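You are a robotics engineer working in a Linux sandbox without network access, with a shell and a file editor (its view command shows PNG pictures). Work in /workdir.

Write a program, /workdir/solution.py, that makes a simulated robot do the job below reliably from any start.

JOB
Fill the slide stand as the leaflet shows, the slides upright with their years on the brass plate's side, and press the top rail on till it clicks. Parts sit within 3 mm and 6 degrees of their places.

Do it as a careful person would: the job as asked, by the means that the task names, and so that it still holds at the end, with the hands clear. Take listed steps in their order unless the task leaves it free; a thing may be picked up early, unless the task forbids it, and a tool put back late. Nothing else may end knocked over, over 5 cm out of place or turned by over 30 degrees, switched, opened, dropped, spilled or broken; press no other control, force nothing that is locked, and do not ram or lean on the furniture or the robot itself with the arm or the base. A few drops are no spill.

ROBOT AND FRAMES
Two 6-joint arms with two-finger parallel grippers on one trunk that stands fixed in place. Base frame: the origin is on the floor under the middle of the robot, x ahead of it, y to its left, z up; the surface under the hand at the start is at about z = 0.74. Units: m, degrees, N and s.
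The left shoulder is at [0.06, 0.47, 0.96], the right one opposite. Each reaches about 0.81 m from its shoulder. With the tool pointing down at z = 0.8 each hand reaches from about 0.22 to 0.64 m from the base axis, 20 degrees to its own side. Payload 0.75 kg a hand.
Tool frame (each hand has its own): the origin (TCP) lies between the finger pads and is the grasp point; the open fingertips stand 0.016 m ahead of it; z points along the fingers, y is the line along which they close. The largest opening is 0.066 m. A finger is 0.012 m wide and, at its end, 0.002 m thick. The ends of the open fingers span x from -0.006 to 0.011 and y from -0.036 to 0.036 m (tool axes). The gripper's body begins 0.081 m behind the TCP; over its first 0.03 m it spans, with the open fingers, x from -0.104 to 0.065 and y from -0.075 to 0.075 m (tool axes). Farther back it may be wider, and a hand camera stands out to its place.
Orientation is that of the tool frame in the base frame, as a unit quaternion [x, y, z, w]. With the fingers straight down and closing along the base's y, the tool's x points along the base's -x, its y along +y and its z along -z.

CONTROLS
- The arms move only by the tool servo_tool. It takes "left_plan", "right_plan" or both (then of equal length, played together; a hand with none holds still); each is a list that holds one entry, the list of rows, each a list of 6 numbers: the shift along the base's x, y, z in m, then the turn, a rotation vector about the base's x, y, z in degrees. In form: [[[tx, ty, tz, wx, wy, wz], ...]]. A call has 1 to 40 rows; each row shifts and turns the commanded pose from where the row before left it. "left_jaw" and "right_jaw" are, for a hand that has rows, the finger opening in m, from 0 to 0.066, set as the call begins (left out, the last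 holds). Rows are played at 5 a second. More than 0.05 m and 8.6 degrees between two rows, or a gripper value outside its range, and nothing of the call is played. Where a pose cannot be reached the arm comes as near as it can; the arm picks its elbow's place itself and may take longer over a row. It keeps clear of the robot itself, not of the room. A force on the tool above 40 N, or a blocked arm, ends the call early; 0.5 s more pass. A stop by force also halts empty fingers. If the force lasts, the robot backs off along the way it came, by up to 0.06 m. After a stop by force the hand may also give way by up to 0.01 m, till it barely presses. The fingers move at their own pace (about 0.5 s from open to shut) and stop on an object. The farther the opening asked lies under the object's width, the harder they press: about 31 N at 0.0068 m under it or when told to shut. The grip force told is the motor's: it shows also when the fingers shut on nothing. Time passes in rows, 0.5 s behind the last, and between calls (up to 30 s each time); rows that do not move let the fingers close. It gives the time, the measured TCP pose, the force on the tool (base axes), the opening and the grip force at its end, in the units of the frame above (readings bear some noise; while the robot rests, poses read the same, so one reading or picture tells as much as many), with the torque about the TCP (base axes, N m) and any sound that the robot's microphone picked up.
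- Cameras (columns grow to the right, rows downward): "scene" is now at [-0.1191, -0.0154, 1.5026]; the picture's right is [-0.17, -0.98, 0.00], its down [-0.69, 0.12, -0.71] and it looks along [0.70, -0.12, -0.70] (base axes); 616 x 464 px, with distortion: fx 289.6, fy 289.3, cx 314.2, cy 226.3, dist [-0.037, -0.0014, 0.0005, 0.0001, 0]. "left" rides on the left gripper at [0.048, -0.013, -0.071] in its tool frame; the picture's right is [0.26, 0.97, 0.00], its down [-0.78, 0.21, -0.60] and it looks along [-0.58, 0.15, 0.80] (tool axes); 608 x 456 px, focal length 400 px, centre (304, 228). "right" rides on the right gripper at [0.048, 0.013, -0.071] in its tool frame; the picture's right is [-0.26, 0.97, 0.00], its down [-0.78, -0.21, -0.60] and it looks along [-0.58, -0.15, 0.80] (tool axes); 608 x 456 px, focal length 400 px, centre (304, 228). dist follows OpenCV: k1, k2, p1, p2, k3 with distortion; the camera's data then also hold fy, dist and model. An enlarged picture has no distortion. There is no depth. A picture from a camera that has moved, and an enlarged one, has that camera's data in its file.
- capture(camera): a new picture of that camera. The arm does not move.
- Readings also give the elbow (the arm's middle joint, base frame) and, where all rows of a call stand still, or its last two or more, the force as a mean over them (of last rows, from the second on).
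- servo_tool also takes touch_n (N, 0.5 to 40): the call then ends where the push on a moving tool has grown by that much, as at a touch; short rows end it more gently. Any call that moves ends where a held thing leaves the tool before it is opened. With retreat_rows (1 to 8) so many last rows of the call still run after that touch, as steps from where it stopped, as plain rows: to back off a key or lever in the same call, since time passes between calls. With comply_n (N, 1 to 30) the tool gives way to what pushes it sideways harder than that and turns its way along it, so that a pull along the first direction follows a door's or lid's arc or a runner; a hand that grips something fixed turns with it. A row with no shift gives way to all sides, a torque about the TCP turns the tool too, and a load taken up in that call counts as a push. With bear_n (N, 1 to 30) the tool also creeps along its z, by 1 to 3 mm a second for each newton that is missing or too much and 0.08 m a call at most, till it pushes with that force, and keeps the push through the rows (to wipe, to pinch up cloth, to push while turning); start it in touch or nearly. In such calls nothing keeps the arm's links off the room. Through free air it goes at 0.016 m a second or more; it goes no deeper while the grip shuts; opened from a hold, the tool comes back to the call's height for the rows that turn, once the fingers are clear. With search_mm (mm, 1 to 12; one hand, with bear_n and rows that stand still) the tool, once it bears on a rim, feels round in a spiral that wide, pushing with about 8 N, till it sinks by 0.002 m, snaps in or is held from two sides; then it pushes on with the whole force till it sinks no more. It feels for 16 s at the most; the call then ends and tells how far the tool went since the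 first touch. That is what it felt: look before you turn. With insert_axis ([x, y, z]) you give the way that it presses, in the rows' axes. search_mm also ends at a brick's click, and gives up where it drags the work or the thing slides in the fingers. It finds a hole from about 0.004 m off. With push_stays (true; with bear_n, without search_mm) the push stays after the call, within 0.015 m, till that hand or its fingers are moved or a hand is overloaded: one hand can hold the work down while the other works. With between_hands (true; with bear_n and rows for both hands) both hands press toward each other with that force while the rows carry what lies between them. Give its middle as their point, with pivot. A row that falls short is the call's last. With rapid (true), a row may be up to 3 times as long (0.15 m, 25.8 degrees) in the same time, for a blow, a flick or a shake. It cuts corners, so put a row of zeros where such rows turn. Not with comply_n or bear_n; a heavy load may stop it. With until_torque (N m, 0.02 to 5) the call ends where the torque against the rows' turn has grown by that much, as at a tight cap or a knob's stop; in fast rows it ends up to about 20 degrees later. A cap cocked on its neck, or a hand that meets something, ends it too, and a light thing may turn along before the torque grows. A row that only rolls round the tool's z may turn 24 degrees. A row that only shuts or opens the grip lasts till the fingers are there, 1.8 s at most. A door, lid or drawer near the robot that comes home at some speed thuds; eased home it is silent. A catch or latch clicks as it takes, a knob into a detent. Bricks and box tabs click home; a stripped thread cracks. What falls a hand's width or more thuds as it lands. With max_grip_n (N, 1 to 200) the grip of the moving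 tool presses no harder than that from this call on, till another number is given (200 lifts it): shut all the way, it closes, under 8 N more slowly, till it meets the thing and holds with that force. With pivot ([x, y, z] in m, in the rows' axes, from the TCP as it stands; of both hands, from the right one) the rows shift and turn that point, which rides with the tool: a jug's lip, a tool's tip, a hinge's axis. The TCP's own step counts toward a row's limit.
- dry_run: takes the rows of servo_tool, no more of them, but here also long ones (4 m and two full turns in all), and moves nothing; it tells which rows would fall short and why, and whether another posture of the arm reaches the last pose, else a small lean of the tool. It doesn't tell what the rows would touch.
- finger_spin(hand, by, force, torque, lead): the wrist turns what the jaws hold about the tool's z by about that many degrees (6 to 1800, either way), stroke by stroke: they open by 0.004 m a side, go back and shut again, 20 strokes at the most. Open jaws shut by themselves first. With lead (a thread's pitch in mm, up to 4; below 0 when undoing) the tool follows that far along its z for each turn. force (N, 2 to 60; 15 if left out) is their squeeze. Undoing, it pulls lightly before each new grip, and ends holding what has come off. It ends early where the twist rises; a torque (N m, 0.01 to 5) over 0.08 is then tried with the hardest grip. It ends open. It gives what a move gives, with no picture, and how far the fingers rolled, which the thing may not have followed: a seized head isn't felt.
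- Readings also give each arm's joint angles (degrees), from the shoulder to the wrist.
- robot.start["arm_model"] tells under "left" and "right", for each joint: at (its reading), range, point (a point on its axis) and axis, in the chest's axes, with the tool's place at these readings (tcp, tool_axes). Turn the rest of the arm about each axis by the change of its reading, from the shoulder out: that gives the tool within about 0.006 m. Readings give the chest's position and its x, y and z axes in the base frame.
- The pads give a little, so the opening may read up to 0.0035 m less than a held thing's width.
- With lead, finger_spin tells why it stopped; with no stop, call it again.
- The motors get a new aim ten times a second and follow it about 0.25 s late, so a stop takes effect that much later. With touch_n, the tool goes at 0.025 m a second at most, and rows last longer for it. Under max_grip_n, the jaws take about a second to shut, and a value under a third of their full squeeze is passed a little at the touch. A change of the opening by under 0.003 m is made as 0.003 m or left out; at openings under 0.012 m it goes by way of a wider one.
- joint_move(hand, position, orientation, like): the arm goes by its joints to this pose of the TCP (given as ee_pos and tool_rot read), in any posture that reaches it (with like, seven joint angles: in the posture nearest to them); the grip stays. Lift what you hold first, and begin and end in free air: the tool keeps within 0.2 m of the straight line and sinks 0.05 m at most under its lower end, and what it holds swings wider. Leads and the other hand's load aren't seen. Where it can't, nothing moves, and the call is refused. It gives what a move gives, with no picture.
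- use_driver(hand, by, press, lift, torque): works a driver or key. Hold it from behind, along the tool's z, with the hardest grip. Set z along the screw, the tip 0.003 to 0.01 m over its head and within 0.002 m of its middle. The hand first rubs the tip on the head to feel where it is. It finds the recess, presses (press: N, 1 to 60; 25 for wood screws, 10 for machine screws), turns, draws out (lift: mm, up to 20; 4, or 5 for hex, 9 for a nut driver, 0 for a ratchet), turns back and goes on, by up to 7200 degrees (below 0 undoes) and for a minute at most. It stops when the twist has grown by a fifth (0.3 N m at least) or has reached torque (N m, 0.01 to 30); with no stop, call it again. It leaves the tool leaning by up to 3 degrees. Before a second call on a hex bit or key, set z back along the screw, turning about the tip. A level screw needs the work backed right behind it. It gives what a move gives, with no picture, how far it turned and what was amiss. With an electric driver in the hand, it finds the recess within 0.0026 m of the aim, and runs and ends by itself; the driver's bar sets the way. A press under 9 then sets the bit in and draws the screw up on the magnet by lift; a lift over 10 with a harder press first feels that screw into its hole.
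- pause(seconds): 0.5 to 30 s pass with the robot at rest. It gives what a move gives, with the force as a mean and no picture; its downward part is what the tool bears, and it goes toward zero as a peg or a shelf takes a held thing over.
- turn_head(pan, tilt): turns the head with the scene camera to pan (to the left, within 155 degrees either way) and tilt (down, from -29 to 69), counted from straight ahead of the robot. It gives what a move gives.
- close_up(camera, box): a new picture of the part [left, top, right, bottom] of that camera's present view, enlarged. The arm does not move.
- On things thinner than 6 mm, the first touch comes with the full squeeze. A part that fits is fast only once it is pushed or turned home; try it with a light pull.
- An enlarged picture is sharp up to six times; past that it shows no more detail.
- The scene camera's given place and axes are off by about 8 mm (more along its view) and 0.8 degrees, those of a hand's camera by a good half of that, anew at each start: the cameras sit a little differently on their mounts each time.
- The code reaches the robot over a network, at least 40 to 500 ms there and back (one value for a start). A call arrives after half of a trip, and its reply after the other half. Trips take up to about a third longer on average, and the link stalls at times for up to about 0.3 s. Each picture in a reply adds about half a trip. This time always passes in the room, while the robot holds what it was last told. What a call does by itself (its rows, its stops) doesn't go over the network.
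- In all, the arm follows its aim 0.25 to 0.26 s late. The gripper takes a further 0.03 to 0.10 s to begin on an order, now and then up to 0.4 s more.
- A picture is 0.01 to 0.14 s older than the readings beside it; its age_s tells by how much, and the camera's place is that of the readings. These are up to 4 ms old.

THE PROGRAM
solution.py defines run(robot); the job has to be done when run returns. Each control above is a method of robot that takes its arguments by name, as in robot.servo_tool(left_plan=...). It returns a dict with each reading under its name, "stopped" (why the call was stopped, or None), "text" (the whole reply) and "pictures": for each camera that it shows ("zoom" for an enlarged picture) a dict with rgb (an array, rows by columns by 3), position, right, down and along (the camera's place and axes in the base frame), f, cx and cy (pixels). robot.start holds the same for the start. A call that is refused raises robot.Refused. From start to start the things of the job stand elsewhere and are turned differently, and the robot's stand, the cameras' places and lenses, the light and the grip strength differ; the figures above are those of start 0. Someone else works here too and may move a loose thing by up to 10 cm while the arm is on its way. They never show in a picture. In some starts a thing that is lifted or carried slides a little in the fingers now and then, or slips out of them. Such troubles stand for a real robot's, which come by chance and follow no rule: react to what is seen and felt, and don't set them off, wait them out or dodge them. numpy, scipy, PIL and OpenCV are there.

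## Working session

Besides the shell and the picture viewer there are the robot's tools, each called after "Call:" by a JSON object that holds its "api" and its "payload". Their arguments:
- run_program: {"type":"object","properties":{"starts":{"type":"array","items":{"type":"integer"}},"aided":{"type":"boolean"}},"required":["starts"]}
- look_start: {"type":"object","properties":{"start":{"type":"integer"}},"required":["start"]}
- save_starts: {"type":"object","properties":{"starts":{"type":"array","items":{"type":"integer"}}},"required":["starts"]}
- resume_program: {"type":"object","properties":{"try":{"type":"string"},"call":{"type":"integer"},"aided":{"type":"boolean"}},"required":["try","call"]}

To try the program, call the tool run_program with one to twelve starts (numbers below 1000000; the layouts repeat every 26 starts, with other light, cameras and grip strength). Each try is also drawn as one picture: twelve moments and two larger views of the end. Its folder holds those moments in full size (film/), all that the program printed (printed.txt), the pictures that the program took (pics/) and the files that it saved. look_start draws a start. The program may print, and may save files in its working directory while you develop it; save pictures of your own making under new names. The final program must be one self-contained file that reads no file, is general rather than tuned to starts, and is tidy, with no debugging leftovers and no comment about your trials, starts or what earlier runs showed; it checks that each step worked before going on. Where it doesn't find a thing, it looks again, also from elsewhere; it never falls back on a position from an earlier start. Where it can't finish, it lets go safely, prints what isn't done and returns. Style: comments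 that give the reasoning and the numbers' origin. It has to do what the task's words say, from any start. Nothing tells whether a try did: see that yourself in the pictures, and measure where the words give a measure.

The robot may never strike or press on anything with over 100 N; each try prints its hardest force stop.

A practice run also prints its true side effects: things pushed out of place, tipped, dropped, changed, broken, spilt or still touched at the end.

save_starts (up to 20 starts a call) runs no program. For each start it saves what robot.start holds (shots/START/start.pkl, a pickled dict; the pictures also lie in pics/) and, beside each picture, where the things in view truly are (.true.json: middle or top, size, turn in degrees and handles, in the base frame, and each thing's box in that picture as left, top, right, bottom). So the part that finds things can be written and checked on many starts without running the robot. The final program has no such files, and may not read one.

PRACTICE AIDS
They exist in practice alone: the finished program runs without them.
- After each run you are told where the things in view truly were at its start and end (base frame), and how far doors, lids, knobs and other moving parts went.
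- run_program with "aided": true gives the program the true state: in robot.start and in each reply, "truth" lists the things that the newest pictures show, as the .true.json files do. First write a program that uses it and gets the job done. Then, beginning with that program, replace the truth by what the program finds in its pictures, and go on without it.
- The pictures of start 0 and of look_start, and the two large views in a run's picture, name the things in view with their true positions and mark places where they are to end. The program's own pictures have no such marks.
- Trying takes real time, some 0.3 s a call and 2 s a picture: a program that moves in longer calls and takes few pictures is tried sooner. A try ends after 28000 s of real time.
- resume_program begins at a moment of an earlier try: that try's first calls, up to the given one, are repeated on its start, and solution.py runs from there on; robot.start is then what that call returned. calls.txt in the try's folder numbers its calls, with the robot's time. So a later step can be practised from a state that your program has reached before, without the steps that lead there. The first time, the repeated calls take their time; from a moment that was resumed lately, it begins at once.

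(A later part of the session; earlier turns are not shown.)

```bash
cd /workdir; cat src/e_scene.py
```

```text
# --------------------------------------------------------------------------------------
# Finding the things on the table
# --------------------------------------------------------------------------------------
FIELD = np.array([[0.1, -0.62], [0.9, 0.62]])   # the part of the table's plane that is searched
CELL = 0.004


def lattice(xs, ys, zs):
    return np.array(list(itertools.product(xs, ys, zs)), float)


def rim(x, y, z):
    """Points round a rectangle with half sizes x and y, 2 cm apart."""
    xs, ys = (np.linspace(-a, a, 2 + int(a / 0.01)) for a in (x, y))
    return np.vstack([lattice(xs, (-y, y), [z]), lattice((-x, x), ys, [z])])


# What is expected at points of each thing: (kind of surface, weight, points).
PATTERN = {
    "stand": [("dark wood", 1, rim(0.11, 0.035, 0.02)), ("wood", -0.5, rim(0.138, 0.063, 0.012)),
              ("black", 0.7, lattice(PITCH * np.array([-1.5, -0.5, 0.5, 1.5]), [0], (0.05, 0.085, 0.12)))],
    "holder": [("bright", 1, rim(0.066, 0.054, 0.014)), ("light wood", 0.7, rim(0.04, 0.012, 0.016)),
               ("wood", -0.8, rim(0.086, 0.074, 0.012))],
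    "rail": [("black", 1.2, lattice(np.linspace(-0.094, 0.094, 17), (-0.003, 0.003), [0.012])),
             ("bare", 0.6, rim(0.116, 0.026, 0.012))],
}


def surfaces(view):
    """Per kind of surface, how much each pixel looks like it (0 to 1). The table is the
    brightest thing on it, so closing the picture's dark spots leaves the light that falls there."""
    span = int(0.17 * view.f)
    shade = cv2.morphologyEx(view.light, cv2.MORPH_CLOSE, np.ones((span, span))) - view.light
    red, blue = np.moveaxis(view.hue, 2, 0)
    wood = np.clip((red - blue - 0.1) / 0.25, 0, 1) * (blue < 0.05)
    reddish = np.clip((red + 0.4 * blue - 0.12) / 0.12, 0, 1)
    black = np.clip((shade - 0.35) / 0.5, 0, 1) * np.clip((0.35 - norm(view.hue, axis=2)) / 0.15, 0, 1)
    vivid = np.clip((norm(view.hue, axis=2) - 0.15) / 0.15, 0, 1)
    return {"wood": wood, "dark wood": wood * reddish, "light wood": wood * (1 - reddish), "black": black,
            "bright": vivid * (1 - 0.6 * wood * reddish),
            "bare": np.clip((0.6 - shade) / 0.3, 0, 1) * (1 - wood)}


def likely_places(view, pattern, count, margin=40):
    """The poses on the table at which a pattern matches best, no two within 11 cm."""
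    kinds, (xs, ys) = surfaces(view), (np.arange(*ends, CELL) for ends in FIELD.T)
    layers = []
    for kind, weight, points in pattern:
        for z in np.unique(points[:, 2]):
            pixels = view.project(np.stack(np.meshgrid(xs, ys, TABLE + z, indexing="ij"), -1)[:, :, 0])
            plan = view.at(kinds[kind].astype(np.float32), pixels) * view.shows(pixels) * weight / len(points)
            layers.append((np.pad(plan, margin), points[points[:, 2] == z]))
    yaws = np.arange(0, 180, 4)
    match = np.zeros((len(yaws), len(xs), len(ys)), np.float32)
    for total, yaw in zip(match, yaws):
        for plan, points in layers:
            for i, j in (carry(turn("z", yaw), points)[:, :2] / CELL).round().astype(int) + margin:
                total += plan[i:i + len(xs), j:j + len(ys)]
    match[:, (xs < 0.22) | (xs > 0.8)] = -9
    places = []
    for _ in range(count):
        k, i, j = np.unravel_index(match.argmax(), match.shape)
        places.append(on_table(xs[i], ys[j], yaws[k]))
        match[:, np.hypot(xs[:, None] - xs[i], ys - ys[j]) < 0.11] = -9
    return places


def fit_on_table(view, model, T, tilt):
    """The best fit of a model near pose T, seen by a camera that may be tilted by that much.
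    The pattern tells a holder's turn only roughly, and does not tell the two ends apart."""
    yaws = (0, 90, 25, 115, 65, 155) if model[0].parts is HOLDER else (0, 180, 15, 165, -15, 195)
    fits = []
    for yaw in yaws:
        things = [Thing(t.name, t.parts, T @ turn("z", yaw) @ t.T) for t in model]
        fits.append(fit_wide(view, things, [], T, spread([12, 12, 14], [tilt, tilt, 7]), 24))
        if fits[-1].good(0.8, 55 if model[0].parts is RAIL else 100):
            break
    return max(fits, key=lambda fit: fit.score)


def levelling(eye, poses):
    """The head camera's pose is off by about 8 mm and 0.8 degrees. Things that it sees at these
    poses lie on the table: this motion (a turn about the camera, and a lift) puts them there."""
    points = np.vstack([carry(T, lattice((-0.08, 0.08), (-0.04, 0.04), [0])) for T in poses])
    a, b, _ = np.linalg.lstsq(np.c_[points[:, :2], np.ones(len(points))], points[:, 2], rcond=None)[0]
    motion = shift(*eye) @ nudge(np.eye(4), np.array([0, 0, 0, -b, a, 0])) @ shift(*-eye)
    return shift(z=TABLE - carry(motion, points)[:, 2].mean()) @ motion


def grounded(eye, T):
    """Pose T moved along the line of sight, which a picture tells least well, onto the table."""
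    return flattened(shift(*(T[:3, 3] - eye) * (TABLE - T[2, 3]) / (T[2, 3] - eye[2])) @ T)


def sample(view, image, thing, points, others=()):
    """The image's values at those of a thing's points that nothing hides."""
    points = carry(thing.T, points)
    rays, pixels = points - view.T[:3, 3], view.project(points)
    shown = view.shows(pixels) & (first_hit(view, [thing, *others], rays)[0] > 1 - 0.002 / norm(rays, axis=1))
    return view.at(image, pixels)[shown]


def frame_points(side):
    """Points on a slide's frame: its top edge, and a 6 mm band round the face on that side."""
    along = np.linspace(-0.022, 0.022, 9)
    return np.vstack([lattice(along, [0], [SIDE / 2]), lattice((-0.022, 0.022), [0.0015 * side], along),
                      lattice(along, [0.0015 * side], (-0.022, 0.023))])


def colour_match(view, T, colour, others):
    """The share of the visible frame of a slide at T that has this colour (nan if it is hidden)."""
    side = np.sign(carry(inv(T), view.T[:3, 3])[1])
    hues = sample(view, view.hue, Thing(colour, SLIDE[colour], T), frame_points(side), others)
    nearest = np.argmin([norm(hues - np.float32(h), axis=1) for h in (HUE[colour], *HUE.values(), *WOOD_HUES)], axis=0)
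    return np.mean(nearest == 0) if len(hues) > 5 else np.nan


def plate_side(view, stand, others):
    """+1 if the brass plate is on the stand's -y side as it should be, -1 if it is on the other,
    0 if this view cannot tell. The plate is 80 mm long and less red than the wood beside it."""
    eye = carry(inv(stand.T), view.T[:3, 3])
    side = np.sign(eye[1])
    face = lattice(np.linspace(-0.033, 0.033, 23), [0.0448 * side], (0.008, 0.011, 0.014))
    beside = np.vstack([face * [0.7, 1, 1] + [x, 0, 0] for x in (-0.075, 0.075)])
    brass, wood = (sample(view, view.hue[..., 0], stand, points, others) for points in (face, beside))
    pixels_high = 0.012 * view.f * (abs(eye[1]) - 0.0448) / norm(eye) ** 2
    if pixels_high < 5 or min(len(brass), len(wood)) < 30:
        return 0
    contrast = np.median(wood) - np.median(brass)
    trace("plate", side, float(pixels_high), float(contrast))
    return -side if contrast > 0.08 else side if contrast < 0.04 else 0


def year_contrast(view, slide):
    """How much the brightness varies on the band of a slide where the year should stand."""
    light = sample(view, view.light, slide, lattice(np.linspace(-0.012, 0.012, 40), [-0.0015], (0.0165, 0.018, 0.0195)))
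    return np.ptp(np.percentile(light, (10, 90))) if len(light) > 60 else np.nan


class Lookout:
    """A camera that overlooks the table from where it now is: the head's, or that of an arm."""

    def __init__(self, link, arm=None):
        self.link, self.arm, self.camera = link, arm, arm.side if arm else "scene"
        picture = link.call("capture", camera=self.camera)["pictures"][self.camera]
        self.cast = arm.cast if arm else None
        self.full = View(picture, np.zeros(3), arm and arm.true @ arm.mount)
        self.level = self.full.T @ inv(camera_pose(picture))        # stated pose to true pose
        self.levelled = arm is not None

    def zoom(self, points):
        """An enlarged view that holds the points."""
        pixels, size = self.full.project(points), self.full.size
        half = np.clip(np.max(np.ptp(pixels, axis=0) / size), 1 / 6, 1) * size / 2
        middle = np.clip((pixels.min(0) + pixels.max(0)) / 2, half, size - half)
        box = np.r_[middle - half, middle + half].round().astype(int).tolist()
        picture = self.link.call("close_up", camera=self.camera, box=box)["pictures"]["zoom"]
        if self.cast is None:
            self.cast = colour_cast(picture["rgb"])
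        view = View(picture, self.cast, self.level @ camera_pose(picture))
        if self.arm:
            view.hide(self.arm.fingers(self.arm.true), 10)
        return view

    def search(self, models, found):
        """Enters (pose, enlarged view) into `found`, under its index, for each missing model that
        is in sight. The likeliest places in an overview are enlarged until the model fits."""
        overview, seen = self.zoom(lattice(*ROOM.T, [TABLE])), {}
        for i, model in enumerate(models):
            corners = np.vstack([carry(t.T, part.corners) for t in model for part in t.parts])
            twins = [T for j, (T, _) in {**found, **seen}.items() if models[j] is model]
            for T in [] if i in found else likely_places(overview, PATTERN[model[0].name], 3 + len(twins)):
                if all(norm(gap(T, twin)[:2]) > 0.09 for twin in twins):
                    view = self.zoom(np.vstack([carry(shift(*d) @ T, corners) for d in lattice(*[(-0.025, 0.025)] * 2, [0])]))
                    fit = fit_on_table(view, model, T, 2 if self.arm else 0.9)
                    trace("survey", view, fit)
                    # The rail has a small outline, part of which any dark edge will fit.
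                    if fit.good(0.8 if self.arm else 0.66, 45) if model[0].parts is RAIL else fit.good(0.6, 80):
                        seen[i] = fit.motion @ fit.things[0].T, view
                        break
        motion, broad = np.eye(4), [T for i, (T, _) in seen.items() if models[i][0].parts is not RAIL]
        if broad and not self.levelled:
            motion, self.levelled = levelling(overview.T[:3, 3], broad), True
            self.level, self.full.T = motion @ self.level, motion @ self.full.T
        for i, (T, view) in seen.items():
            found[i] = grounded(self.full.T[:3, 3], motion @ T), view
            view.T = found[i][0] @ inv(T) @ view.T
```

```bash
cd /workdir; cat src/f_job.py
```

```text
# --------------------------------------------------------------------------------------
# The job
# --------------------------------------------------------------------------------------
# The leaflet, seen from the brass plate: 1972 (red), 1974 (yellow) and 1975 (blue) from left to
# right below, then 1979 (green), 1981 (white) and 1984 (purple) above them.
SLOT = {c: shift(PITCH * (i % 3 - 1), 0, BASE_TOP + SIDE * (i // 3 + 0.5)) for i, c in enumerate(COLOURS)}
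MOUTH = {c: at_height(SLOT[c], POST_TOP + SIDE / 2) for c in COLOURS}     # about to enter its grooves
SLIDE_TILTS = (0, 10, 20, 30, 38)
NARROW = 0.042      # an opening for taking a post or the rail where there is little room
HALF_TURN = turn("z", 180)
# The rail about balanced on one long edge; rolled any farther, the gripper's body would meet the table.
TIPPED = shift(z=0.008) @ turn("x", -50)


def back_off(T, distance):
    """Tool pose T drawn back between straight up and along the fingers."""
    way = UP - T[:3, 2]
    return shift(*distance * way / norm(way)) @ T


def same_way(T, before):
    """T or T turned end for end, whichever is nearer to the pose before."""
    return T @ HALF_TURN if before is not None and T[:3, 0] @ before[:3, 0] < 0 else T


class Job:
    def __init__(self, robot):
        self.link = Link(robot)
        self.arms = [Arm(self.link, side) for side in SHOULDER]
        self.head = None
        self.stand = Thing("stand", STAND, None, STAND_BULK)
        self.rail = Thing("rail", RAIL, None, RAIL_BULK)
        self.holders = []
        self.slides = {c: Thing(c, SLIDE[c], None) for c in COLOURS}
        self.seat = {}          # colour: holder
        self.placed = []        # colours in the stand
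        self.origin = None      # where the stand was before it was first slid
        self.plate_found = self.capped = False
        self.in_doubt = True    # whether things may have moved since the last survey

    # ---- what stands where -------------------------------------------------------------

    def group(self, thing):
        """A thing with all that sits in it."""
        if thing is self.stand:
            return [thing] + [self.slides[c] for c in self.placed] + [self.rail] * self.capped
        return [thing] + [self.slides[c] for c in self.seat if self.seat[c] is thing]

    def relocate(self, thing, T):
        for member in self.group(thing)[1:]:
            member.T = T @ inv(thing.T) @ member.T
        thing.T = T

    def carrier(self, thing):
        """The arm that has the thing in its hand, if any."""
        return next((arm for arm in self.arms if arm.load is thing), None)

    @property
    def rail_lies(self):
        return not self.capped and not self.carrier(self.rail)

    def obstacles(self, *but):
        return [t for t in [self.stand, *self.holders] + [self.rail] * self.rail_lies if t not in but]

    def around(self, *but):
        """All that may be in a picture besides these things and what sits in them."""
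        carried = [arm for arm in self.arms if arm.load]
        for arm in carried:
            arm.load.T = arm.true @ arm.held
        return [member for t in self.obstacles(*but) for member in self.group(t)] + [arm.load for arm in carried]

    def other(self, arm):
        return self.arms[1 - self.arms.index(arm)]

    def lookouts(self, known):
        """The head; then, for what it cannot see, each free hand from three places. The things
        known so far tell a hand which way its camera truly looks."""
        yield self.head
        for arm in [arm for arm in self.arms if arm.load is None]:
            side = np.sign(SHOULDER[arm.side][1])
            for x, y, inward in ((0.25, 0.44, 10), (0.45, 0.4, 75), (0.25, 0.16, 0)):
                arm.travel(shift(x, side * y, 1.06) @ turn("z", -side * inward) @ pose(DOWN), jaw=OPEN)
                if known:
                    arm.locate(arm.look(), known)
                yield Lookout(self.link, arm)
            arm.park()

    def find(self, models):
        """The poses of the models (things in the frame of the first) and a view of each."""
        found, known = {}, []
        for lookout in self.lookouts(known):
            lookout.search(models, found)
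            if len(found) == len(models):
                return zip(*[found[i] for i in range(len(models))])
            known[:] = [Thing(t.name, t.parts, T @ t.T) for i, (T, _) in found.items() for t in models[i]]
        raise Trouble(f"the {next(m for i, m in enumerate(models) if i not in found)[0].name} is nowhere to be seen")

    def survey(self):
        """Finds everything on the table afresh, with the hands out of the picture."""
        for arm in sorted(self.arms, key=lambda a: a.load is not None):
            arm.park()
        if self.head is None:
            for arm in self.arms:
                arm.find_mount()
            self.link.call("turn_head", pan=0, tilt=50)
            self.head = Lookout(self.link)
        stand, holder, rail = ([Thing(*kind, np.eye(4))] for kind in (("stand", STAND), ("holder", HOLDER), ("rail", RAIL)))
        stand += [Thing(c, SLIDE[c], SLOT[c]) for c in self.placed] + [Thing("rail", RAIL, CAP)] * self.capped
        poses, views = self.find([stand, holder, holder] + [rail] * self.rail_lies)
        self.relocate(self.stand, same_way(poses[0], self.stand.T))
        if self.rail_lies:
            self.rail.T = same_way(poses[3], self.rail.T)
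        if self.holders:
            distances = [[norm(gap(holder.T, T)[:2]) for T in poses[1:3]] for holder in self.holders]
            for holder, i in zip(self.holders, linear_sum_assignment(distances)[1]):
                self.relocate(holder, same_way(poses[1 + i], holder.T))
        else:
            self.find_slides(poses[1:3], views[1:3])
        if not self.plate_found:
            self.find_plate(views[0])
        trace("surveyed", self)

    def find_slides(self, poses, views):
        """Which way round the two holders lie, and which slide stands in which seat."""
        holders, matches = [], []
        for T, view in zip(poses, views):
            holder, ways = Thing("holder", HOLDER, T, HOLDER_BULK), (T, T @ HALF_TURN)
            match = np.nan_to_num([[[colour_match(view, way @ seat, c, [holder, self.stand]) for c in COLOURS]
                                    for seat in SEATS] for way in ways], nan=0.5)
            best = match.max(2).sum(1).argmax()
            holder.T = ways[best]
            holders.append(holder)
            matches += list(match[best])
        seats, colours = linear_sum_assignment(matches, maximize=True)
        if np.sort(np.array(matches)[seats, colours])[1] < 0.5:     # one may be hidden; it is the one left over
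            raise Trouble("the six slides are not all seen in their holders")
        self.holders = holders
        for seat, colour in zip(seats, np.array(COLOURS)[colours]):
            self.seat[colour] = holders[seat // 3]
            self.slides[colour].T = holders[seat // 3].T @ SEATS[seat % 3]

    def find_plate(self, view):
        """Turns the stand's model so that its plate lies where the real one does. If the head
        sees neither long side well, the hands look."""
        side = plate_side(view, self.stand, self.around(self.stand))
        for arm in sorted(self.arms, key=lambda a: norm(SHOULDER[a.side] - self.stand.T[:3, 3])):
            if side == 0:
                eye = SHOULDER[arm.side] + [0.2, 0, 0]
                face = np.sign(carry(inv(self.stand.T), eye)[1])
                azimuths = yaw_of(self.stand.T) + face * np.array([90, 65, 115, 45, 135])
                arm.travel(self.vantage(arm, carry(self.stand.T, [0, 0, 0.04]), azimuths, [0.33], (15, 25, 35)))
                side = plate_side(self.sight(arm, self.stand), self.stand, self.around(self.stand))
        if side == 0:
            raise Trouble("the brass plate is not seen")
        if side < 0:
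            self.stand.T = self.stand.T @ HALF_TURN
        self.plate_found = True

    def sight(self, arm, thing, mm=7.0, degrees=3.0, view=None):
        """One picture that tells the arm where it is relative to the thing."""
        view = view or arm.look()
        things, others = self.group(thing), self.around(thing)
        fit = arm.locate(view, things, others, mm, degrees)
        if fit and thing is self.stand and not fit.good(0.85):
            # Had it been pushed along by one post's pitch, most of the outline would still fit.
            for x in (-PITCH, PITCH):
                moved = [Thing(t.name, t.parts, thing.T @ shift(x) @ inv(thing.T) @ t.T) for t in things]
                if Fit([view], moved, others, thing.T, spread([2, 0.5, 0.5], 0.3)).refine((3, 2)).support > fit.support + 10:
                    raise Trouble("the stand is not where it was")
        if not fit:
            raise Trouble(f"the {thing.name} is not where it was")
        return view

    def vantages(self, arm, point, azimuths, distances, tilts):
        """Per azimuth, a tool pose that shows the point between the open fingers, and the room that
        the arm has there (up to 1 cm). The first distance and tilt with most room are taken."""
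        poses = np.array([shift(*point) @ turn("z", azimuth + 90) @ turn("x", tilt) @ turn("z", 90) @ pose(DOWN)
                          @ shift(*-distance * arm.mount[:3, 2] - arm.mount[:3, 3])
                          for azimuth, distance, tilt in itertools.product(azimuths, distances, tilts)])
        room = np.min([arm.slack(poses), body_clearance(poses, self.obstacles()) - 0.02,
                       hand_clearance(poses, self.other(arm).true) - 0.02], axis=0).clip(max=0.01)
        index = np.arange(len(poses)).reshape(len(azimuths), -1)
        best = index[:, 0] + room[index].argmax(1)
        return poses[best], room[best]

    def vantage(self, *arguments):
        poses, room = self.vantages(*arguments)
        return poses[room.argmax()]

    # ---- taking hold, and sliding things over the table --------------------------------

    def approach(self, arm, thing, target):
        """Comes to just above the target, with a look from afar and one from there."""
        self.other(arm).park()
        arm.travel(back_off(target, 0.075), jaw=OPEN)
        self.sight(arm, thing)
        arm.settle(back_off(target, 0.034), 0.003)
        return self.sight(arm, thing, 3, 1.5)

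    def seize(self, arm, thing, G, width):
        """Takes the stand or the rail from above, with the jaws as wide open as there is room for."""
        target, others = thing.T @ G, self.obstacles(thing)
        view = self.approach(arm, thing, target)
        if thing is self.rail:      # one plain bar does not show well how far away it is
            opening = next((w for w in (OPEN, 0.054) if finger_clearance(target, w, others) > 0.008), NARROW)
            arm.settle(shift(z=0.022) @ target, 0.002, jaw=opening)
            arm.feel_table()
            arm.glide(target, step=0.005)
        else:
            arm.settle(target, 0.002, jaw=NARROW)
        if abs(arm.grip(0) - width) > 0.004:
            raise Trouble(f"the grip on the {thing.name} failed")
        return view

    def let_go(self, arm):
        arm.load = None
        arm.grip(np.clip(arm.reading("width") + 0.012, 0.045, OPEN))
        arm.glide(back_off(arm.true, 0.055), step=0.015)

    def shove(self, thing, grips, width, penalty, is_done):
        """Slides a thing over the table, with as many fresh grips as the arms' reach calls for,
        to where the penalty is least."""
        for _ in range(8):
            if is_done(thing.T):
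                return
            arms, others = [arm for arm in self.arms if arm.load is None], self.obstacles(thing)
            path = Floor(thing, others, grips, arms).way(penalty)
            if path is None or len(path) < 2:
                break
            if thing is self.stand:
                # It may twist in the jaws; after under a quarter turn it is still plain which end is which.
                path = path[np.cumprod(np.abs(wrap(yaw_of(path) - yaw_of(thing.T))) < 80) > 0]
            best = (0, None, None, 0)
            for arm, (G, drawback) in itertools.product(arms, grips):
                T = path @ G
                room = np.minimum(arm.slack(T) - 0.006, body_clearance(T, others) - 0.015)
                steps = int(np.cumprod(room > 0).sum())
                if (steps > 1 and arm.slack(back_off(T[0], 0.034)) > 0.006 and body_clearance(T[0], [thing]) > 0.015
                        and finger_clearance(T[0], NARROW, others) > 0.002):
                    merit = (steps + 6 * (steps == len(path))) / (1 + 0.25 * drawback) + 100 * min(room[:steps].min(), 0.02)
                    best = max(best, (merit, arm, G, steps), key=lambda b: b[0])
            _, arm, G, steps = best
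            if arm is None:
                break
            trace("shove", thing, arm, G, path, steps)
            self.seize(arm, thing, G, width)
            self.drag(arm, thing, path[:steps], G)
            self.survey()
        if not is_done(thing.T):
            raise Trouble(f"the {thing.name} cannot be slid to where it is needed")

    def drag(self, arm, thing, path, G):
        if thing is self.stand and self.origin is None:
            self.origin = thing.T
        # The hand takes most of the weight (the stand's is 7 N), or friction would twist the
        # thing out of the jaws, but it leaves no height to fall.
        error, lift = gap(arm.true, arm.read), (5 if thing is self.stand else 2) * arm.give()[2]
        tools = [nudge(shift(z=lift) @ T @ G, -error) for T in path]
        poses = [arm.aim]
        for T in tools + [shift(z=-lift) @ tools[-1]]:
            poses += route(arm.side, poses[-1], T, 0.013, 4.5)
        try:
            arm.play(poses[1:], touching=True)
        finally:
            self.relocate(thing, flattened(nudge(arm.read, error) @ inv(G)))
        trace("dragged", thing.T[:2, 3].round(3), round(yaw_of(thing.T)))
        arm.relax()
        self.let_go(arm)

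    # ---- the work place ----------------------------------------------------------------

    def slide_options(self, colour, stand):
        """(arm, grip, spare reach) for each way to bring a slide to the stand at poses `stand`."""
        options, slide = [], self.slides[colour]
        entering = stand @ shift(z=0.02) @ MOUTH[colour]
        arm = self.carrier(slide)
        if arm:
            return [(arm, inv(arm.held), arm.slack(entering @ inv(arm.held)))]
        still = Thing("stand", STAND, on_table(0, 0, 0), STAND_BULK)
        for arm, G in itertools.product(self.arms, map(slide_grip, SLIDE_TILTS)):
            taking = slide.T @ G
            spare = arm.slack(np.array([taking, shift(z=0.025) @ taking])).min() + 0.015
            if spare > 0.015:
                spare = np.minimum(spare, arm.slack(entering @ G))
                options.append((arm, G, np.minimum(spare, body_clearance(still.T @ inv(stand) @ taking, [still]))))
        return options
< truncated lines 289-341 >
...[slide], [t for t in self.group(holder) if t is not slide], slide.T, spread([3, 0.3, 0.3], 0.3))
        trace("slide", view, fit)
        if fit.good():
            slide.T = fit.motion @ slide.T
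        if year_contrast(view, slide) < 0.2:    # print gives 0.5 or more, a bare frame under 0.1
            slide.T = slide.T @ HALF_TURN
            raise Trouble(f"the {colour} slide has no year on this side")
        arm.settle(slide.T @ G, 0.002, jaw=0.061)
        if abs(arm.grip(SIDE - 0.006) - SIDE) > 0.004:
            raise Trouble(f"the grip on the {colour} slide failed")
        arm.carry_off(slide)
        del self.seat[colour]
        arm.move_by(z=0.028, step=0.007)

    def sight_slide(self, arm, target, mm=2.5, degrees=1.0):
        """One picture of the held slide and the stand. Returns how far the slide is off the target."""
        view, slide = arm.look(), arm.load
        slide.T = arm.true @ arm.held
        # It can slip in the jaws' plane, and turn about the line of closing.
        fit = fit_either(view, [slide], self.group(self.stand), slide.T, spread(1.5, [3, 1.5, 1.5]), spread([2, 2, 6], [8, 3, 3]))
        trace("held", view, fit)
        if not fit.good():
            raise Trouble(f"the {slide.name} slide is not seen in the hand")
        slide.T = fit.motion @ slide.T
        arm.held = inv(arm.true) @ slide.T
        view.hide(slide)
        self.sight(arm, self.stand, mm, degrees, view)
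        slide.T = arm.true @ arm.held
        return gap(inv(target) @ slide.T, np.eye(4))

    def feed(self, arm, mouth):
        """Lowers the held slide into the grooves under mouth, which take it within 2.5 mm."""
        self.other(arm).park()
        # For the first look the hand is held more upright, or the stand would be out of its view.
        tilt = np.degrees(np.arcsin(arm.held[2, 1]))
        arm.travel(shift(z=0.03) @ mouth @ turn("x", np.clip(tilt, -12, 12) - tilt) @ inv(arm.held))
        self.sight_slide(arm, mouth, 7, 3)
        miss = 0
        for attempt in range(9):
            # A hand that has just swung wide stays higher, lest the slide catch on a post.
            arm.settle(arm.bringing(shift(z=0.006 + 0.008 * (miss > 0.004)) @ mouth))
            off = self.sight_slide(arm, mouth)
            trace("over", off)
            miss = np.abs(off[:2]).max()
            if miss > 0.0013 + 0.0001 * attempt or off[2] > 0.0105 or norm(off[3:]) > np.radians(2):
                continue
            # Down till the fingertips are 4 mm above the posts.
            tool = arm.bringing(mouth)
            room = min(carry(tool, p.corners)[:, 2].min() for p in finger_parts(SIDE)) - TABLE - POST_TOP - 0.004
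            arm.glide(shift(z=-min(room, 0.018)) @ tool, step=0.006)
            off = self.sight_slide(arm, mouth)
            trace("in", off)
            if off[2] < -0.007 and np.abs(off[:2]).max() < 0.0025:
                return
        raise Trouble(f"the {arm.load.name} slide does not go into its grooves")

    def sits(self, arm, colour):
        """Whether a look from a face of the stand shows the slide right down in its slot."""
        slide = Thing(colour, SLIDE[colour], self.stand.T @ SLOT[colour])
        faces = sorted(yaw_of(self.stand.T) + np.array([-90, 90]), key=lambda a: abs(wrap(a - yaw_of(arm.true))))
        self.other(arm).park()
        arm.travel(self.vantage(arm, slide.T[:3, 3], faces, [0.27], (12, 24, 0)), jaw=OPEN)
        view = self.sight(arm, self.stand)
        fit = fit_near([view], [slide], [t for t in self.group(self.stand) if t.name != colour], slide.T, spread(1, 1))
        trace("seated", view, fit)
        return fit.good(0.58, 25) and abs(fit.d[2]) < 0.0018

    def fill(self, colour):
        slide, arms = self.slides[colour], self.arms
        if colour in self.seat or self.carrier(slide):
            self.bring_stand(colour)
            if not self.carrier(slide):
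                self.fetch_slide(colour)
            arm = self.carrier(slide)
            self.feed(arm, self.stand.T @ MOUTH[colour])
            arm.load = None
            arm.grip(0.06)
            arm.move_by(z=0.025, jaw=OPEN)
            arms = [arm, self.other(arm)]
        if not any(self.sits(arm, colour) for arm in arms):
            raise Trouble(f"the {colour} slide is not in its slot")
        slide.T = self.stand.T @ SLOT[colour]
        self.placed.append(colour)

    # ---- the rail ----------------------------------------------------------------------

    def capping_options(self, stand):
        """(arm, grip, merit) for each grip with which the rail can be put on."""
        options = []
        for arm, (G, drawback) in itertools.product(self.arms, CAPPING_GRIPS):
            spare = self.cap_reach(arm, G, stand).max()
            if spare > 0.015 or drawback == 0:
                options.append((arm, G, min(spare, 0.03) - drawback / 200))
        return options

    def capping_merits(self, options, rail, stand):
        """Per option and rail pose, the least of its merit and the room there is for taking the rail."""
        things = [*self.holders, Thing("stand", STAND, stand, STAND_BULK)]
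        merits = np.array([np.minimum(merit, arm.slack(rail @ G)) for arm, G, merit in options])
        for merit, (_, G, _) in zip(merits, options):
            worth = (merit > 0) & (merit > merits.max(0) - 0.008)
            T = rail[worth] @ G
            room = np.minimum(body_clearance(T, things) - 0.005, finger_clearance(T, NARROW, things) + 0.006)
            merit[worth] = np.minimum(merit[worth], room)
            merit[~worth] = np.minimum(merit[~worth], 0)
        return merits

    def ready_rail(self, path):
        """Slides the rail off the stand's path, to where a hand can take it near its middle."""
        def gap_to_path(P):
            points = P[..., None, :3, 3] + np.linspace(-0.1, 0.1, 9)[:, None] * P[..., None, :3, 0]
            return np.min([(np.abs(carry(inv(T), points)[..., :2]) - STAND_BULK[0][:2]).max(-1).min(-1)
                           for T in path], axis=0) - RAIL_BULK[0][1]

        def ease(P):
            return self.capping_merits(options, P, path[-1]).max(0)

        def penalty(P):
            cost = np.where(gap_to_path(P) > 0.03, 0, np.inf)
            if np.any(cost == 0):
                cost[cost == 0] = 40 * np.maximum(0.02 - ease(P[cost == 0]), 0)
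            return cost

        def is_done(T):
            if len(path) > 1:
                return gap_to_path(T) > 0.018
            return ease(T[None]) > 0.008

        options = self.capping_options(path[-1])
        self.shove(self.rail, RAIL_GRIPS, 0.02, penalty, is_done)

    def fetch_rail(self):
        self.ready_rail([self.stand.T])
        options = self.capping_options(self.stand.T)
        arm, G, _ = options[self.capping_merits(options, self.rail.T[None], self.stand.T).argmax()]
        trace("cap", arm, G)
        self.seize(arm, self.rail, G, 0.02)
        arm.carry_off(self.rail)
        arm.move_by(z=0.02)

    def right_rail(self):
        """A rail that has fallen may lie on any of its faces. It is tipped over, always towards its
        +y side, till the open one is down."""
        def rooms(P):
            rooms = []
            for arm, G in options:
                T = np.array([P @ G, P @ TIPPED @ G, P @ shift(y=0.05) @ TIPPED @ G])
                rooms.append(np.minimum(arm.slack(T), clearance(T, HAND_POINTS, others) - 0.01).min(0))
            return np.minimum(rooms, clearance(P, rim(0.1, 0.04, 0.005), others))

        options = list(itertools.product(self.arms, (top_grip(0, 0.01, spin, 0) for spin in (0, 180))))
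        for _ in range(6):
            others = self.obstacles(self.rail)
            self.shove(self.rail, RAIL_GRIPS, 0.019, lambda P: 40 * np.maximum(0.03 - rooms(P).max(0), 0),
                       lambda T: rooms(T[None]).max() > 0.015)
            arm, G = options[rooms(self.rail.T[None]).argmax()]
            view = self.seize(arm, self.rail, G, 0.019)
            if self.lies_right(arm, view):
                return self.let_go(arm)
            arm.carry_off(self.rail)
            tipped = self.rail.T @ TIPPED @ inv(arm.held)
            arm.glide(shift(z=0.02) @ arm.true, shift(z=0.015) @ tipped, step=0.012)
            trace("tipping", arm)
            arm.feel_down()
            arm.relax()
            trace("tipping", arm)
            arm.load = None
            arm.grip(arm.reading("width") + 0.005)
            trace("tipping", arm)
            # The lower finger slides out from under the rail, and the upper one pushes it over.
            arm.move_by(*0.05 * self.rail.T[:2, 1], -0.002, step=0.005, touching=True)
            trace("tipping", arm)
            self.let_go(arm)
            self.survey()
        raise Trouble("the rail cannot be turned open side down")

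    def sight_rail(self, watcher):
        """Finds the rail over the stand. The hand that holds it sees little else, so the other
        hand looks, from two places some 70 degrees apart."""
        rail, stand, point = self.rail, self.group(self.stand), carry(self.stand.T @ CAP, [0, 0, 0])
        side, arm = 90 * np.sign(SHOULDER[watcher.side][1]), self.other(watcher)
        arm.relax()     # or it would creep on between the two pictures
        poses, room = self.vantages(watcher, point, side + np.arange(-70, 71, 10), (0.37, 0.4, 0.34), (24, 32, 18))
        a, b = max(((a, a + apart) for apart in range(3, 8) for a in range(15 - apart)),
                   key=lambda ends: (room[ends[0]:ends[1] + 1].min(), ends[1] - ends[0], -abs(sum(ends) - 14)))
        (first, second), middle = sorted(poses[[a, b]], key=lambda T: norm(gap(T, watcher.true)[:3])), poses[(a + b) // 2]
        if norm(gap(first, watcher.true)[:3]) > 0.02:
            watcher.travel(middle, first, jaw=OPEN)
        views = [self.sight(watcher, self.stand)]
        watcher.travel(middle, second)
        views.append(self.sight(watcher, self.stand))
        sigma = spread([9, 6, 6], 3)
        fit = max((Fit(views, [rail], stand, rail.T, sigma, fit_wide(view, [rail], stand, rail.T, sigma).d).refine((10, 6, 4, 3))
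                   for view in views), key=lambda f: f.score)
        fit = slid_along(fit, rail.T)
        for view in views:
            trace("rail", view, fit)
        if not fit.good():
            raise Trouble("the rail is not seen over the stand")
        rail.T = fit.motion @ rail.T
        arm.held = inv(arm.true) @ rail.T
        return gap(inv(same_way(self.stand.T @ CAP, rail.T)) @ rail.T, np.eye(4))

    def cap(self):
        if self.capped:
            return
        self.bring_stand("rail")
        if not self.carrier(self.rail):
            self.fetch_rail()
        arm = self.carrier(self.rail)
        cap = self.stand.T @ CAP @ turn("z", 180 * self.cap_reach(arm, inv(arm.held), self.stand.T).argmax())
        self.other(arm).park()
        arm.travel(shift(z=0.035) @ cap @ inv(arm.held))
        clicks = self.link.clicks
        self.seat_rail(arm, cap)
        if not arm.press(lambda: self.link.clicks > clicks):
            arm.move_by(z=0.02)
            raise Trouble("the rail does not click")
        self.capped, self.rail.T = True, cap
        self.let_go(arm)
        self.other(arm).park()

    def seat_rail(self, arm, cap):
        watcher = self.other(arm)
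        trace("rail", self.sight_rail(watcher))
        for attempt in range(6):
            arm.settle(arm.bringing(shift(z=RAIL_SKIRT + 0.005) @ cap))
            off = self.sight_rail(watcher)
            trace("rail over", off)
            # The skirt has 3 mm of play all round; the ends are 0.1 m from the middle.
            if max(abs(off[0]), abs(off[1]) + 0.1 * abs(off[5])) > 0.002 + 0.0002 * attempt or abs(off[4]) > np.radians(1.5):
                continue
            # The joints set off unevenly, so the hand is lined up once more just before the touch.
            tool = arm.bringing(cap)
            arm.settle(shift(z=RAIL_SKIRT + 0.002) @ tool, 0.0007)
            arm.glide(shift(z=-0.002) @ tool, step=0.005)
            off = self.sight_rail(watcher)
            trace("rail on", off)
            if off[2] + 0.09 * abs(off[4]) < RAIL_SKIRT - 0.0015:
                return
        raise Trouble("the rail does not go over the posts")

    def put_back(self):
        """Slides the stand, by its rail if that is on, to where it stood."""
        def misses(P):
            return (norm(P[..., :2, 3] - self.origin[:2, 3], axis=-1) / 0.05,
                    np.abs(wrap(yaw_of(P) - yaw_of(self.origin))) / 30)

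        # The task allows 5 cm and 30 degrees; 3 cm and 18 degrees leave room for what is mis-seen.
        if self.origin is not None:
            grips, width = (CAPPED_GRIPS, 0.02) if self.capped else (POST_GRIPS, 0.0125)
            self.shove(self.stand, grips, width, lambda P: 5 * np.hypot(*misses(P)), lambda T: max(misses(T)) < 0.6)

    # ---- setbacks ----------------------------------------------------------------------

    def withdraw(self):
        """After a setback: lets go of what is only being slid, and keeps what is being carried."""
        for arm in self.arms:
            arm.resume()
            if arm.load is None and arm.read[2, 3] < CLEAR - 0.03:
                self.let_go(arm)

    def persist(self, step, *arguments, tries=6):
        """Does one step. After a setback the hands draw back and all is surveyed anew."""
        for attempt in range(tries):
            try:
                if self.in_doubt:
                    self.withdraw()
                    self.survey()
                    self.in_doubt = False
                step(*arguments)
                return True
            except (Trouble, self.link.robot.Refused) as trouble:
                print(f"Setback: {trouble}.")
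                self.in_doubt = True
        return False

    def stand_down(self):
        """Takes anything still in a hand back to where it was picked up, and clears the hands."""
        def put_down(arm):
            if arm.load:
                arm.travel(shift(z=0.03) @ arm.source)
                arm.glide(arm.source, step=0.005, touch_n=15)
                self.let_go(arm)

        for step in [self.withdraw] + [partial(do, arm) for do in (put_down, Arm.park) for arm in self.arms]:
            try:
                step()
            except (Trouble, self.link.robot.Refused) as trouble:
                print(f"Setback: {trouble}.")


def run(robot):
    job = Job(robot)
    if all(job.persist(job.fill, colour) for colour in COLOURS):
        job.persist(job.cap)
    job.stand_down()
    back = job.persist(job.put_back, tries=4)
    job.stand_down()
    undone = [f"the {c} slide is not in the stand" for c in COLOURS if c not in job.placed]
    undone += ["the rail is not on"] * (not job.capped) + ["the stand is not back where it stood"] * (not back)
    print(f"Not done: {'; '.join(undone)}." if undone else "The stand is filled and the rail has clicked on.")
```

```bash
cd /workdir; sed -n 285,345p src/f_job.py; cat dev/aid.py dev/e8.py dev/e12.py dev/ed.py dev/sim.py
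```

```text
            if spare > 0.015:
                spare = np.minimum(spare, arm.slack(entering @ G))
                options.append((arm, G, np.minimum(spare, body_clearance(still.T @ inv(stand) @ taking, [still]))))
        return options

    def cap_reach(self, arm, G, stand):
        """The spare reach for putting the rail, held by grip G, on the stand: one way round and
        the other. A hand that leans away from its shoulder leaves the other no room to watch."""
        T = np.array([[shift(z=z) @ stand @ CAP @ way @ G for way in (np.eye(4), HALF_TURN)] for z in (0.035, 0)])
        return np.minimum(arm.slack(T), 0.04 - 0.1 * T[..., 1, 2] * np.sign(SHOULDER[arm.side][1])).min(0)

    def ease(self, stand, names):
        """The spare reach for the most awkward of these parts, with the stand at poses `stand`."""
        def spares(name):
            if name in self.slides:
                return [option[2] for option in self.slide_options(name, stand)]
            arm = self.carrier(self.rail)
            grips = [(arm, inv(arm.held))] if arm else [(a, top_grip(0, 0.009, 0, 0)) for a in self.arms]
            return [self.cap_reach(a, G, stand).max(0) for a, G in grips]

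        return np.min([np.max([np.full(stand.shape[:-2], -1.0)] + spares(name), axis=0) for name in names], axis=0)

    def bring_stand(self, name):
        """The two shoulders are 0.94 m apart, so the stand has to be close before the robot for
        both hands to reach into it. It is slid there, and the rail out of its way first."""
        def penalty(P):
            cost = np.full(len(P), np.inf)
            near = (P[:, 0, 3] < 0.46) & (np.abs(P[:, 1, 3]) < 0.2)
            if near.any():
                cost[near] = 40 * np.maximum(0.035 - self.ease(P[near], to_do), 0)
            return cost

        in_hand = any(arm.load for arm in self.arms)
        to_do = [name] if in_hand else [c for c in COLOURS if c not in self.placed] + ["rail"]
        if self.ease(self.stand.T, [name]) > 0.008 and (self.placed or in_hand or self.ease(self.stand.T, to_do) > 0.02):
            return
        grips = POST_GRIPS if self.placed else BARE_POST_GRIPS
        path = Floor(self.stand, self.holders, grips, [arm for arm in self.arms if arm.load is None]).way(penalty)
        if path is None:
            raise Trouble("there is no room to bring the stand within reach")
        if self.rail_lies:
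            self.ready_rail(path)
        self.shove(self.stand, grips, 0.0125, penalty, lambda T: self.ease(T, to_do) > 0.02)

    # ---- slides ------------------------------------------------------------------------

    def fetch_slide(self, colour):
        slide, holder = self.slides[colour], self.seat[colour]
        options = self.slide_options(colour, self.stand.T)
        if not options:
            raise Trouble(f"the {colour} slide is out of reach")
        # Of the ways with reach to spare, the one nearest to 20 degrees of tilt gives the best view.
        arm, G, spare = max(options, key=lambda o: min(o[2], 0.035) - abs(lean_of(o[1]) - 160) / 5000)
        trace("slide", colour, arm, G, spare)
        view = self.approach(arm, holder, slide.T @ G)
        # The slide is free to stand anywhere along its groove.
        fit = fit_near([view], [slide], [t for t in self.group(holder) if t is not slide], slide.T, spread([3, 0.3, 0.3], 0.3))
        trace("slide", view, fit)
        if fit.good():
            slide.T = fit.motion @ slide.T
        if year_contrast(view, slide) < 0.2:    # print gives 0.5 or more, a bare frame under 0.1
import pickle, time
np.set_printoptions(precision=4,suppress=True,linewidth=170)
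def mmdeg(d): return np.r_[d[:3]*1e3,np.degrees(d[3:])].round(1)
TRUTH={}
def take_truth(r):
    for t in r.get('truth') or []:
        n=t['name']
        if 'framed' in n: n=n.split()[0]
        elif n=='slide stand': n='stand'
        elif n=='top rail': n='rail'
        else: continue
        TRUTH[n]=t
_call=Link.call
NCALL=[0]
def call(self,control,**a):
    r=_call(self,control,**a); take_truth(r); NCALL[0]+=1
    with open('texts.txt','a') as f: f.write(f'--- {NCALL[0]} {control} '+str({k:(len(v[0]) if k.endswith('plan') else v) for k,v in a.items()})+'\n'+r['text']+'\n')
    if control not in('capture','close_up'):
        t=r['text'].lower()
        for w in ('thud','click','sound','crack','heard'):
            if w in t: print('   SOUND',NCALL[0],[l for l in t.split('\n') if w in l][0][:200]); break
        if r['stopped']: print('   STOP',NCALL[0],r['stopped'][:200])
    return r
Link.call=call
NOV=[0]
def overlay(v,things,others=(),tag=''):
    im=(255*(v.rgb/255.)**(1/1.3)).astype(np.uint8)[...,::-1].copy()
    P,N,S=outline(v,things,others,step=3.0); U=v.project(P)
    for u in U[v.shows(U)].round().astype(int): im[u[1],u[0]]=(0,255,0)
    cv2.putText(im,f'{NOV[0]} c{NCALL[0]} {tag}',(4,16),0,0.5,(0,0,255),1)
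    cv2.imwrite(f'ov_{NOV[0]:03d}.png',im); NOV[0]+=1
def true_survey(job):
    job.link.call('capture',camera='scene'); T=TRUTH
    job.stand.T=on_table(*T['stand']['centre'][:2],T['stand']['yaw'])
    job.rail.T=on_table(*T['rail']['centre'][:2],T['rail']['yaw'])
    job.holders=[]; job.seat={}
    for h,cs in (('left',('blue','purple','yellow')),('right',('white','red','green'))):
        p=(np.array(T[cs[2]]['centre'])+(np.array(T[cs[0]]['centre'])+T[cs[1]]['centre'])/2)/2
        H=Thing('holder',HOLDER,on_table(*p[:2],T[cs[0]]['yaw']),HOLDER_BULK); job.holders.append(H)
        for c,S in zip(cs,SEATS): job.slides[c].T=H.T@S; job.seat[c]=H
def trace(tag,*a):
    if isinstance(a[0],View):
        v,f=a[:2]; moved=[Thing(t.name,t.parts,f.motion@t.T) for t in f.things]
        print(f'{NCALL[0]:3d} ov{NOV[0]} {tag} {f.things[0].name} {f.share:.2f}/{f.points}',mmdeg(f.d)); overlay(v,moved,f.others,tag)
    elif tag=='surveyed':
        j=a[0]; print(f'{NCALL[0]:3d} surveyed',*[f'{t.name} {t.T[:2,3].round(3)} {yaw_of(t.T):.0f}' for t in j.obstacles()],'| truth',*[f"{n} {np.round(TRUTH[n]['centre'][:2],3)} {TRUTH[n]['yaw']:.0f}" for n in ('stand','rail') if n in TRUTH])
    elif tag=='shove':
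        th,arm,G,path,steps=a; print(f'{NCALL[0]:3d} shove',th.name,arm.side,'x',G[0,3].round(3),'z-axis',G[:3,2].round(2),'y-axis',G[:3,1].round(2),f'{steps}/{len(path)}',path[0][:2,3],round(yaw_of(path[0])),'->',path[steps-1][:2,3],round(yaw_of(path[steps-1])))
    else:
        print(f'{NCALL[0]:3d}',tag,*[x.side if isinstance(x,Arm) else mmdeg(x) if np.shape(x)==(6,) else (x[:3,3].round(3),x[:3,2].round(2)) if np.shape(x)==(4,4) else np.round(x,3) if isinstance(x,float) else x for x in a])
def show(a,tag=''):
    print(NCALL[0],tag,'t',a.link.now['time_s'],'true',a.true[:3,3],'read-cmd',mmdeg(gap(a.read,a.command)),'F',a.reading('force'),'w',a.reading('width'),a.reading('finger_force'))
def tr(link,*names):
    link.call('capture',camera='scene')
    for n in names: t=TRUTH[n]; print('   truth',n,t['centre'],t['yaw'],t.get('tilt'))


def save_state(job,name):
    st=dict(stand=job.stand.T,rail=job.rail.T,origin=job.origin,holders=[h.T for h in job.holders],placed=job.placed,capped=job.capped,
        seat={c:job.holders.index(h) for c,h in job.seat.items()},slides={c:s.T for c,s in job.slides.items()},
        head=job.head.cast,level=job.head.level,
        arms=[{**{k:v for k,v in a.__dict__.items() if k not in('link','load')},'load':a.load and a.load.name} for a in job.arms],ncall=NCALL[0])
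    pickle.dump(st,open(name,'wb'))
def load_state(robot,name):
    st=pickle.load(open(name,'rb')); job=Job.__new__(Job); link=Link(robot)
    _init=Arm.__init__; Arm.__init__=lambda a,l,s:a.__dict__.update(link=l,side=s); Job.__init__(job,robot); Arm.__init__=_init
    job.stand.T=st['stand']; job.rail.T=st.get('rail'); job.origin=st['origin']; job.placed=st.get('placed',list(COLOURS)); job.capped=st.get('capped',False)
    job.holders=[Thing('holder',HOLDER,T,HOLDER_BULK) for T in st['holders']]
    job.seat={c:job.holders[i] for c,i in st.get('seat',{}).items()}
    for c in COLOURS: job.slides[c].T=st['slides'][c] if 'slides' in st else job.stand.T@SLOT[c]
    for a,d in zip(job.arms,st['arms']):
        a.__dict__.update(d); n=d.get('load','rail' if a.side==st.get('side') else None); a.load=n and {**job.slides,'rail':job.rail}[n]
    NCALL[0]=st.get('ncall',0); job.plate_found=True; job.in_doubt=False
    job.head=Lookout(job.link); job.head.cast=st['head']; job.head.level=st['level']
    return job


import builtins
_LOG=open('log.txt','w')
def print(*a):
    s=' '.join(str(x) for x in a); s=f'{NCALL[0]} '*s.startswith(('Setback','The stand','Not done'))+s; _LOG.write(s+'\n'); _LOG.flush()
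    if any(w in s for w in ('Setback','is filled','TROUBLE','DROPPED','DONE','SOUND','STOP','truth ','Not done')) and 'surveyed' not in s or VERBOSE[0]: builtins.print(s[:170])
VERBOSE=[False]
_persist=Job.persist
def persist(job,*a,**k):
    r=_persist(job,*a,**k)
    if job.holders: save_state(job,f'state_{NCALL[0]}.pkl')
    return r
Job.persist=persist
_run=run
def run(robot):
    take_truth(robot.start); _run(robot); print('DONE calls',NCALL[0],'cpu',round(time.process_time()))
_trace=trace
JOB=[None]
def trace(tag,*a):
    if tag=='tipping':
        arm=a[0]; show(arm,'tipping'); pass
    else: _trace(tag,*a)
def keep(v,T,tag):
    v.likeness_of,v.edges_of={},{}
    pickle.dump(dict(rgb=v.rgb.astype(np.uint8),light=v.light.astype(np.float16),free=v.free,camT=v.T,f=v.f,centre=v.centre,T=T,tag=tag,truth=TRUTH.get('rail')),open(f'rv_{NCALL[0]}.pkl','wb'))

COUNT=[0]
def lies_right(job,arm,view):
    keep(view,job.rail.T,'top'); print('   truth',arm.side,'width',arm.reading('width'),TRUTH['rail']['tilt'],TRUTH['rail']['foot_top_z']); COUNT[0]+=1
    return COUNT[0]>4
Job.lies_right=lies_right
_find=Job.find
def find(job,models):
    P,V=_find(job,models)
    if len(P)>3: keep(V[3],P[3],'head')
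    return P,V
Job.find=find
def run(robot):
    take_truth(robot.start); job=JOB[0]=Job(robot); job.rail.T=on_table(0,0,90)
    job.persist(job.right_rail,tries=3); job.stand_down(); print('DONE')
def sub(f,a,b):
    f='/workdir/src/'+f; s=open(f).read(); assert s.count(a)>=1,(f,a); open(f,'w').write(s.replace(a,b))
def between(f,a,b,new):
    f='/workdir/src/'+f; s=open(f).read(); i=s.index(a); j=s.index(b,i) if b else len(s); open(f,'w').write(s[:i]+new+s[j:])
"""Kinematic stand-in: checks the planning of all layouts without the simulator."""
import sys,os
os.environ['OMP_NUM_THREADS']=os.environ['OPENBLAS_NUM_THREADS']='1'
exec(open('dv.py').read())
VERB='-v' in sys.argv; SHAKE=int(([a[2:] for a in sys.argv if a.startswith('-d')] or [0])[0])
_print=print
exec(open('aid.py').read().replace("Link.call=call","").replace("open('log.txt','w')","open('/dev/null','w')")); print=_print
class R:
    def __init__(s,n): s.start=start(n); s.n=n
class Good:
    share=1; d=np.zeros(6); motion=np.eye(4)
    def good(s,*a): return True
def fake(job):
    L=job.link; L.now=dict(L.now)
    def setp(a,T): L.now[a.side+'_ee_pos']=T[:3,3]; L.now[a.side+'_tool_rot']=Rotation.from_matrix(T[:3,:3]).as_quat()
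    def play(a,readings,jaw=None,touching=False,**o):
        NCALL[0]+=1
        for T in readings:
            U=tool_pose(a.side,joints(a.side,T)); job.worst=max(job.worst,norm(gap(U,T)[:3]) if T[2,3]<0.93 else 0)
        if readings: setp(a,U); a.aim=a.read
        if jaw is not None: L.now[a.side+'_width']=jaw
    Arm.play=play; Arm.look=lambda a:None; Arm.feel_table=lambda a:None; Arm.press=lambda a,f:True
    Arm.grip=lambda a,j:SIDE if j>0.04 else 0.0163
    Job.sight=lambda *a,**k:None
    Job.survey=lambda s:[a.park() for a in s.arms]
    def drag(s,arm,thing,path,G):
        if thing is s.stand and s.origin is None: s.origin=thing.T
        job.legs.append(thing.name[0]+str(len(path))); arm.play(list(path@G)); s.relocate(thing,path[-1]); s.let_go(arm)
    Job.drag=drag; Job.sits=lambda *a:True
    Job.sight_slide=lambda s,arm,target,*a:gap(inv(target)@arm.true@arm.held,np.eye(4))
    def sight_rail(s,w):
        point=carry(s.stand.T@CAP,[0,0,0]); side=90*np.sign(SHOULDER[w.side][1]); arm=s.other(w)
        poses, room = s.vantages(w, point, side + np.arange(-70, 71, 10), (0.37, 0.4, 0.34), (24, 32, 18))
        a, b = max(((a, a + apart) for apart in range(3, 8) for a in range(15 - apart)),key=lambda ends: (room[ends[0]:ends[1] + 1].min(), ends[1] - ends[0], -abs(sum(ends) - 14)))
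        P=poses[[a,b,(a+b)//2]]
        way=np.array(swing(w.side,w.home,P[2])+swing(w.side,P[2],P[0])+swing(w.side,P[2],P[1])); job.legs.append(f'({a},{b}) way {hand_clearance(way,arm.true).min():.3f}')
        job.note=f'cap {arm.side[0]} lean {180-lean_of(arm.true):.0f} slack {slack(arm.side,arm.true):.3f} watcher {[round(float(w.slack(p)),3) for p in P]} apart {hand_clearance(np.array(P),arm.true).min():.3f} sep {abs(wrap(yaw_of(P[0])-yaw_of(P[1]))):.0f}'
        s.rail.T=arm.true@arm.held
        return gap(inv(same_way(s.stand.T@CAP,s.rail.T))@s.rail.T,np.eye(4))
    Job.sight_rail=sight_rail
fit_near=lambda *a:Good(); year_contrast=lambda *a:1.; colour_match=lambda *a:1.
_tr=trace
trace=lambda t,*a: None if a[0] is None or not VERB else _tr(t,*a)
def one(n):
    t0=time.time(); job=Job(R(n)); job.worst=0; job.legs=[]; job.note=''; fake(job); job.survey()
    for k,(c,y) in layout(n).items(): TRUTH[k]=dict(centre=c,yaw=y)
    job.link.call=lambda *a,**k:None
    true_survey(job)
    if SHAKE:
        rng=np.random.default_rng(n+100*SHAKE)
        for _ in range(200):
            a=rng.uniform(0,7); T=shift(*rng.uniform(.05,.1)*np.array([np.cos(a),np.sin(a)]))@job.stand.T
            pts=carry(T,rim(.12,.045,0.005))
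            if clearance(np.eye(4),pts,job.obstacles(job.stand))>0.01 and pts[:,0].min()>0.2 and pts[:,0].max()<0.74: job.stand.T=T; break
    home=job.stand.T
    try:
        for c in COLOURS: job.fill(c)
        w=job.stand.T; job.cap(); job.legs.append('|'); job.put_back()
        return f"{n} ok {' '.join(job.legs)} {w[:2,3].round(2)} {yaw_of(w):.0f} clip {job.worst:.3f} {job.note} {time.time()-t0:.0f}s"
    except Trouble as e: return f'{n} TROUBLE {e} {job.legs}'
if __name__=='__main__':
    import multiprocessing as mp
    with mp.Pool(os.cpu_count()) as p:
        for r in p.imap(one,[int(a) for a in sys.argv[1:] if a.isdigit()] or range(26)): print(r)
```

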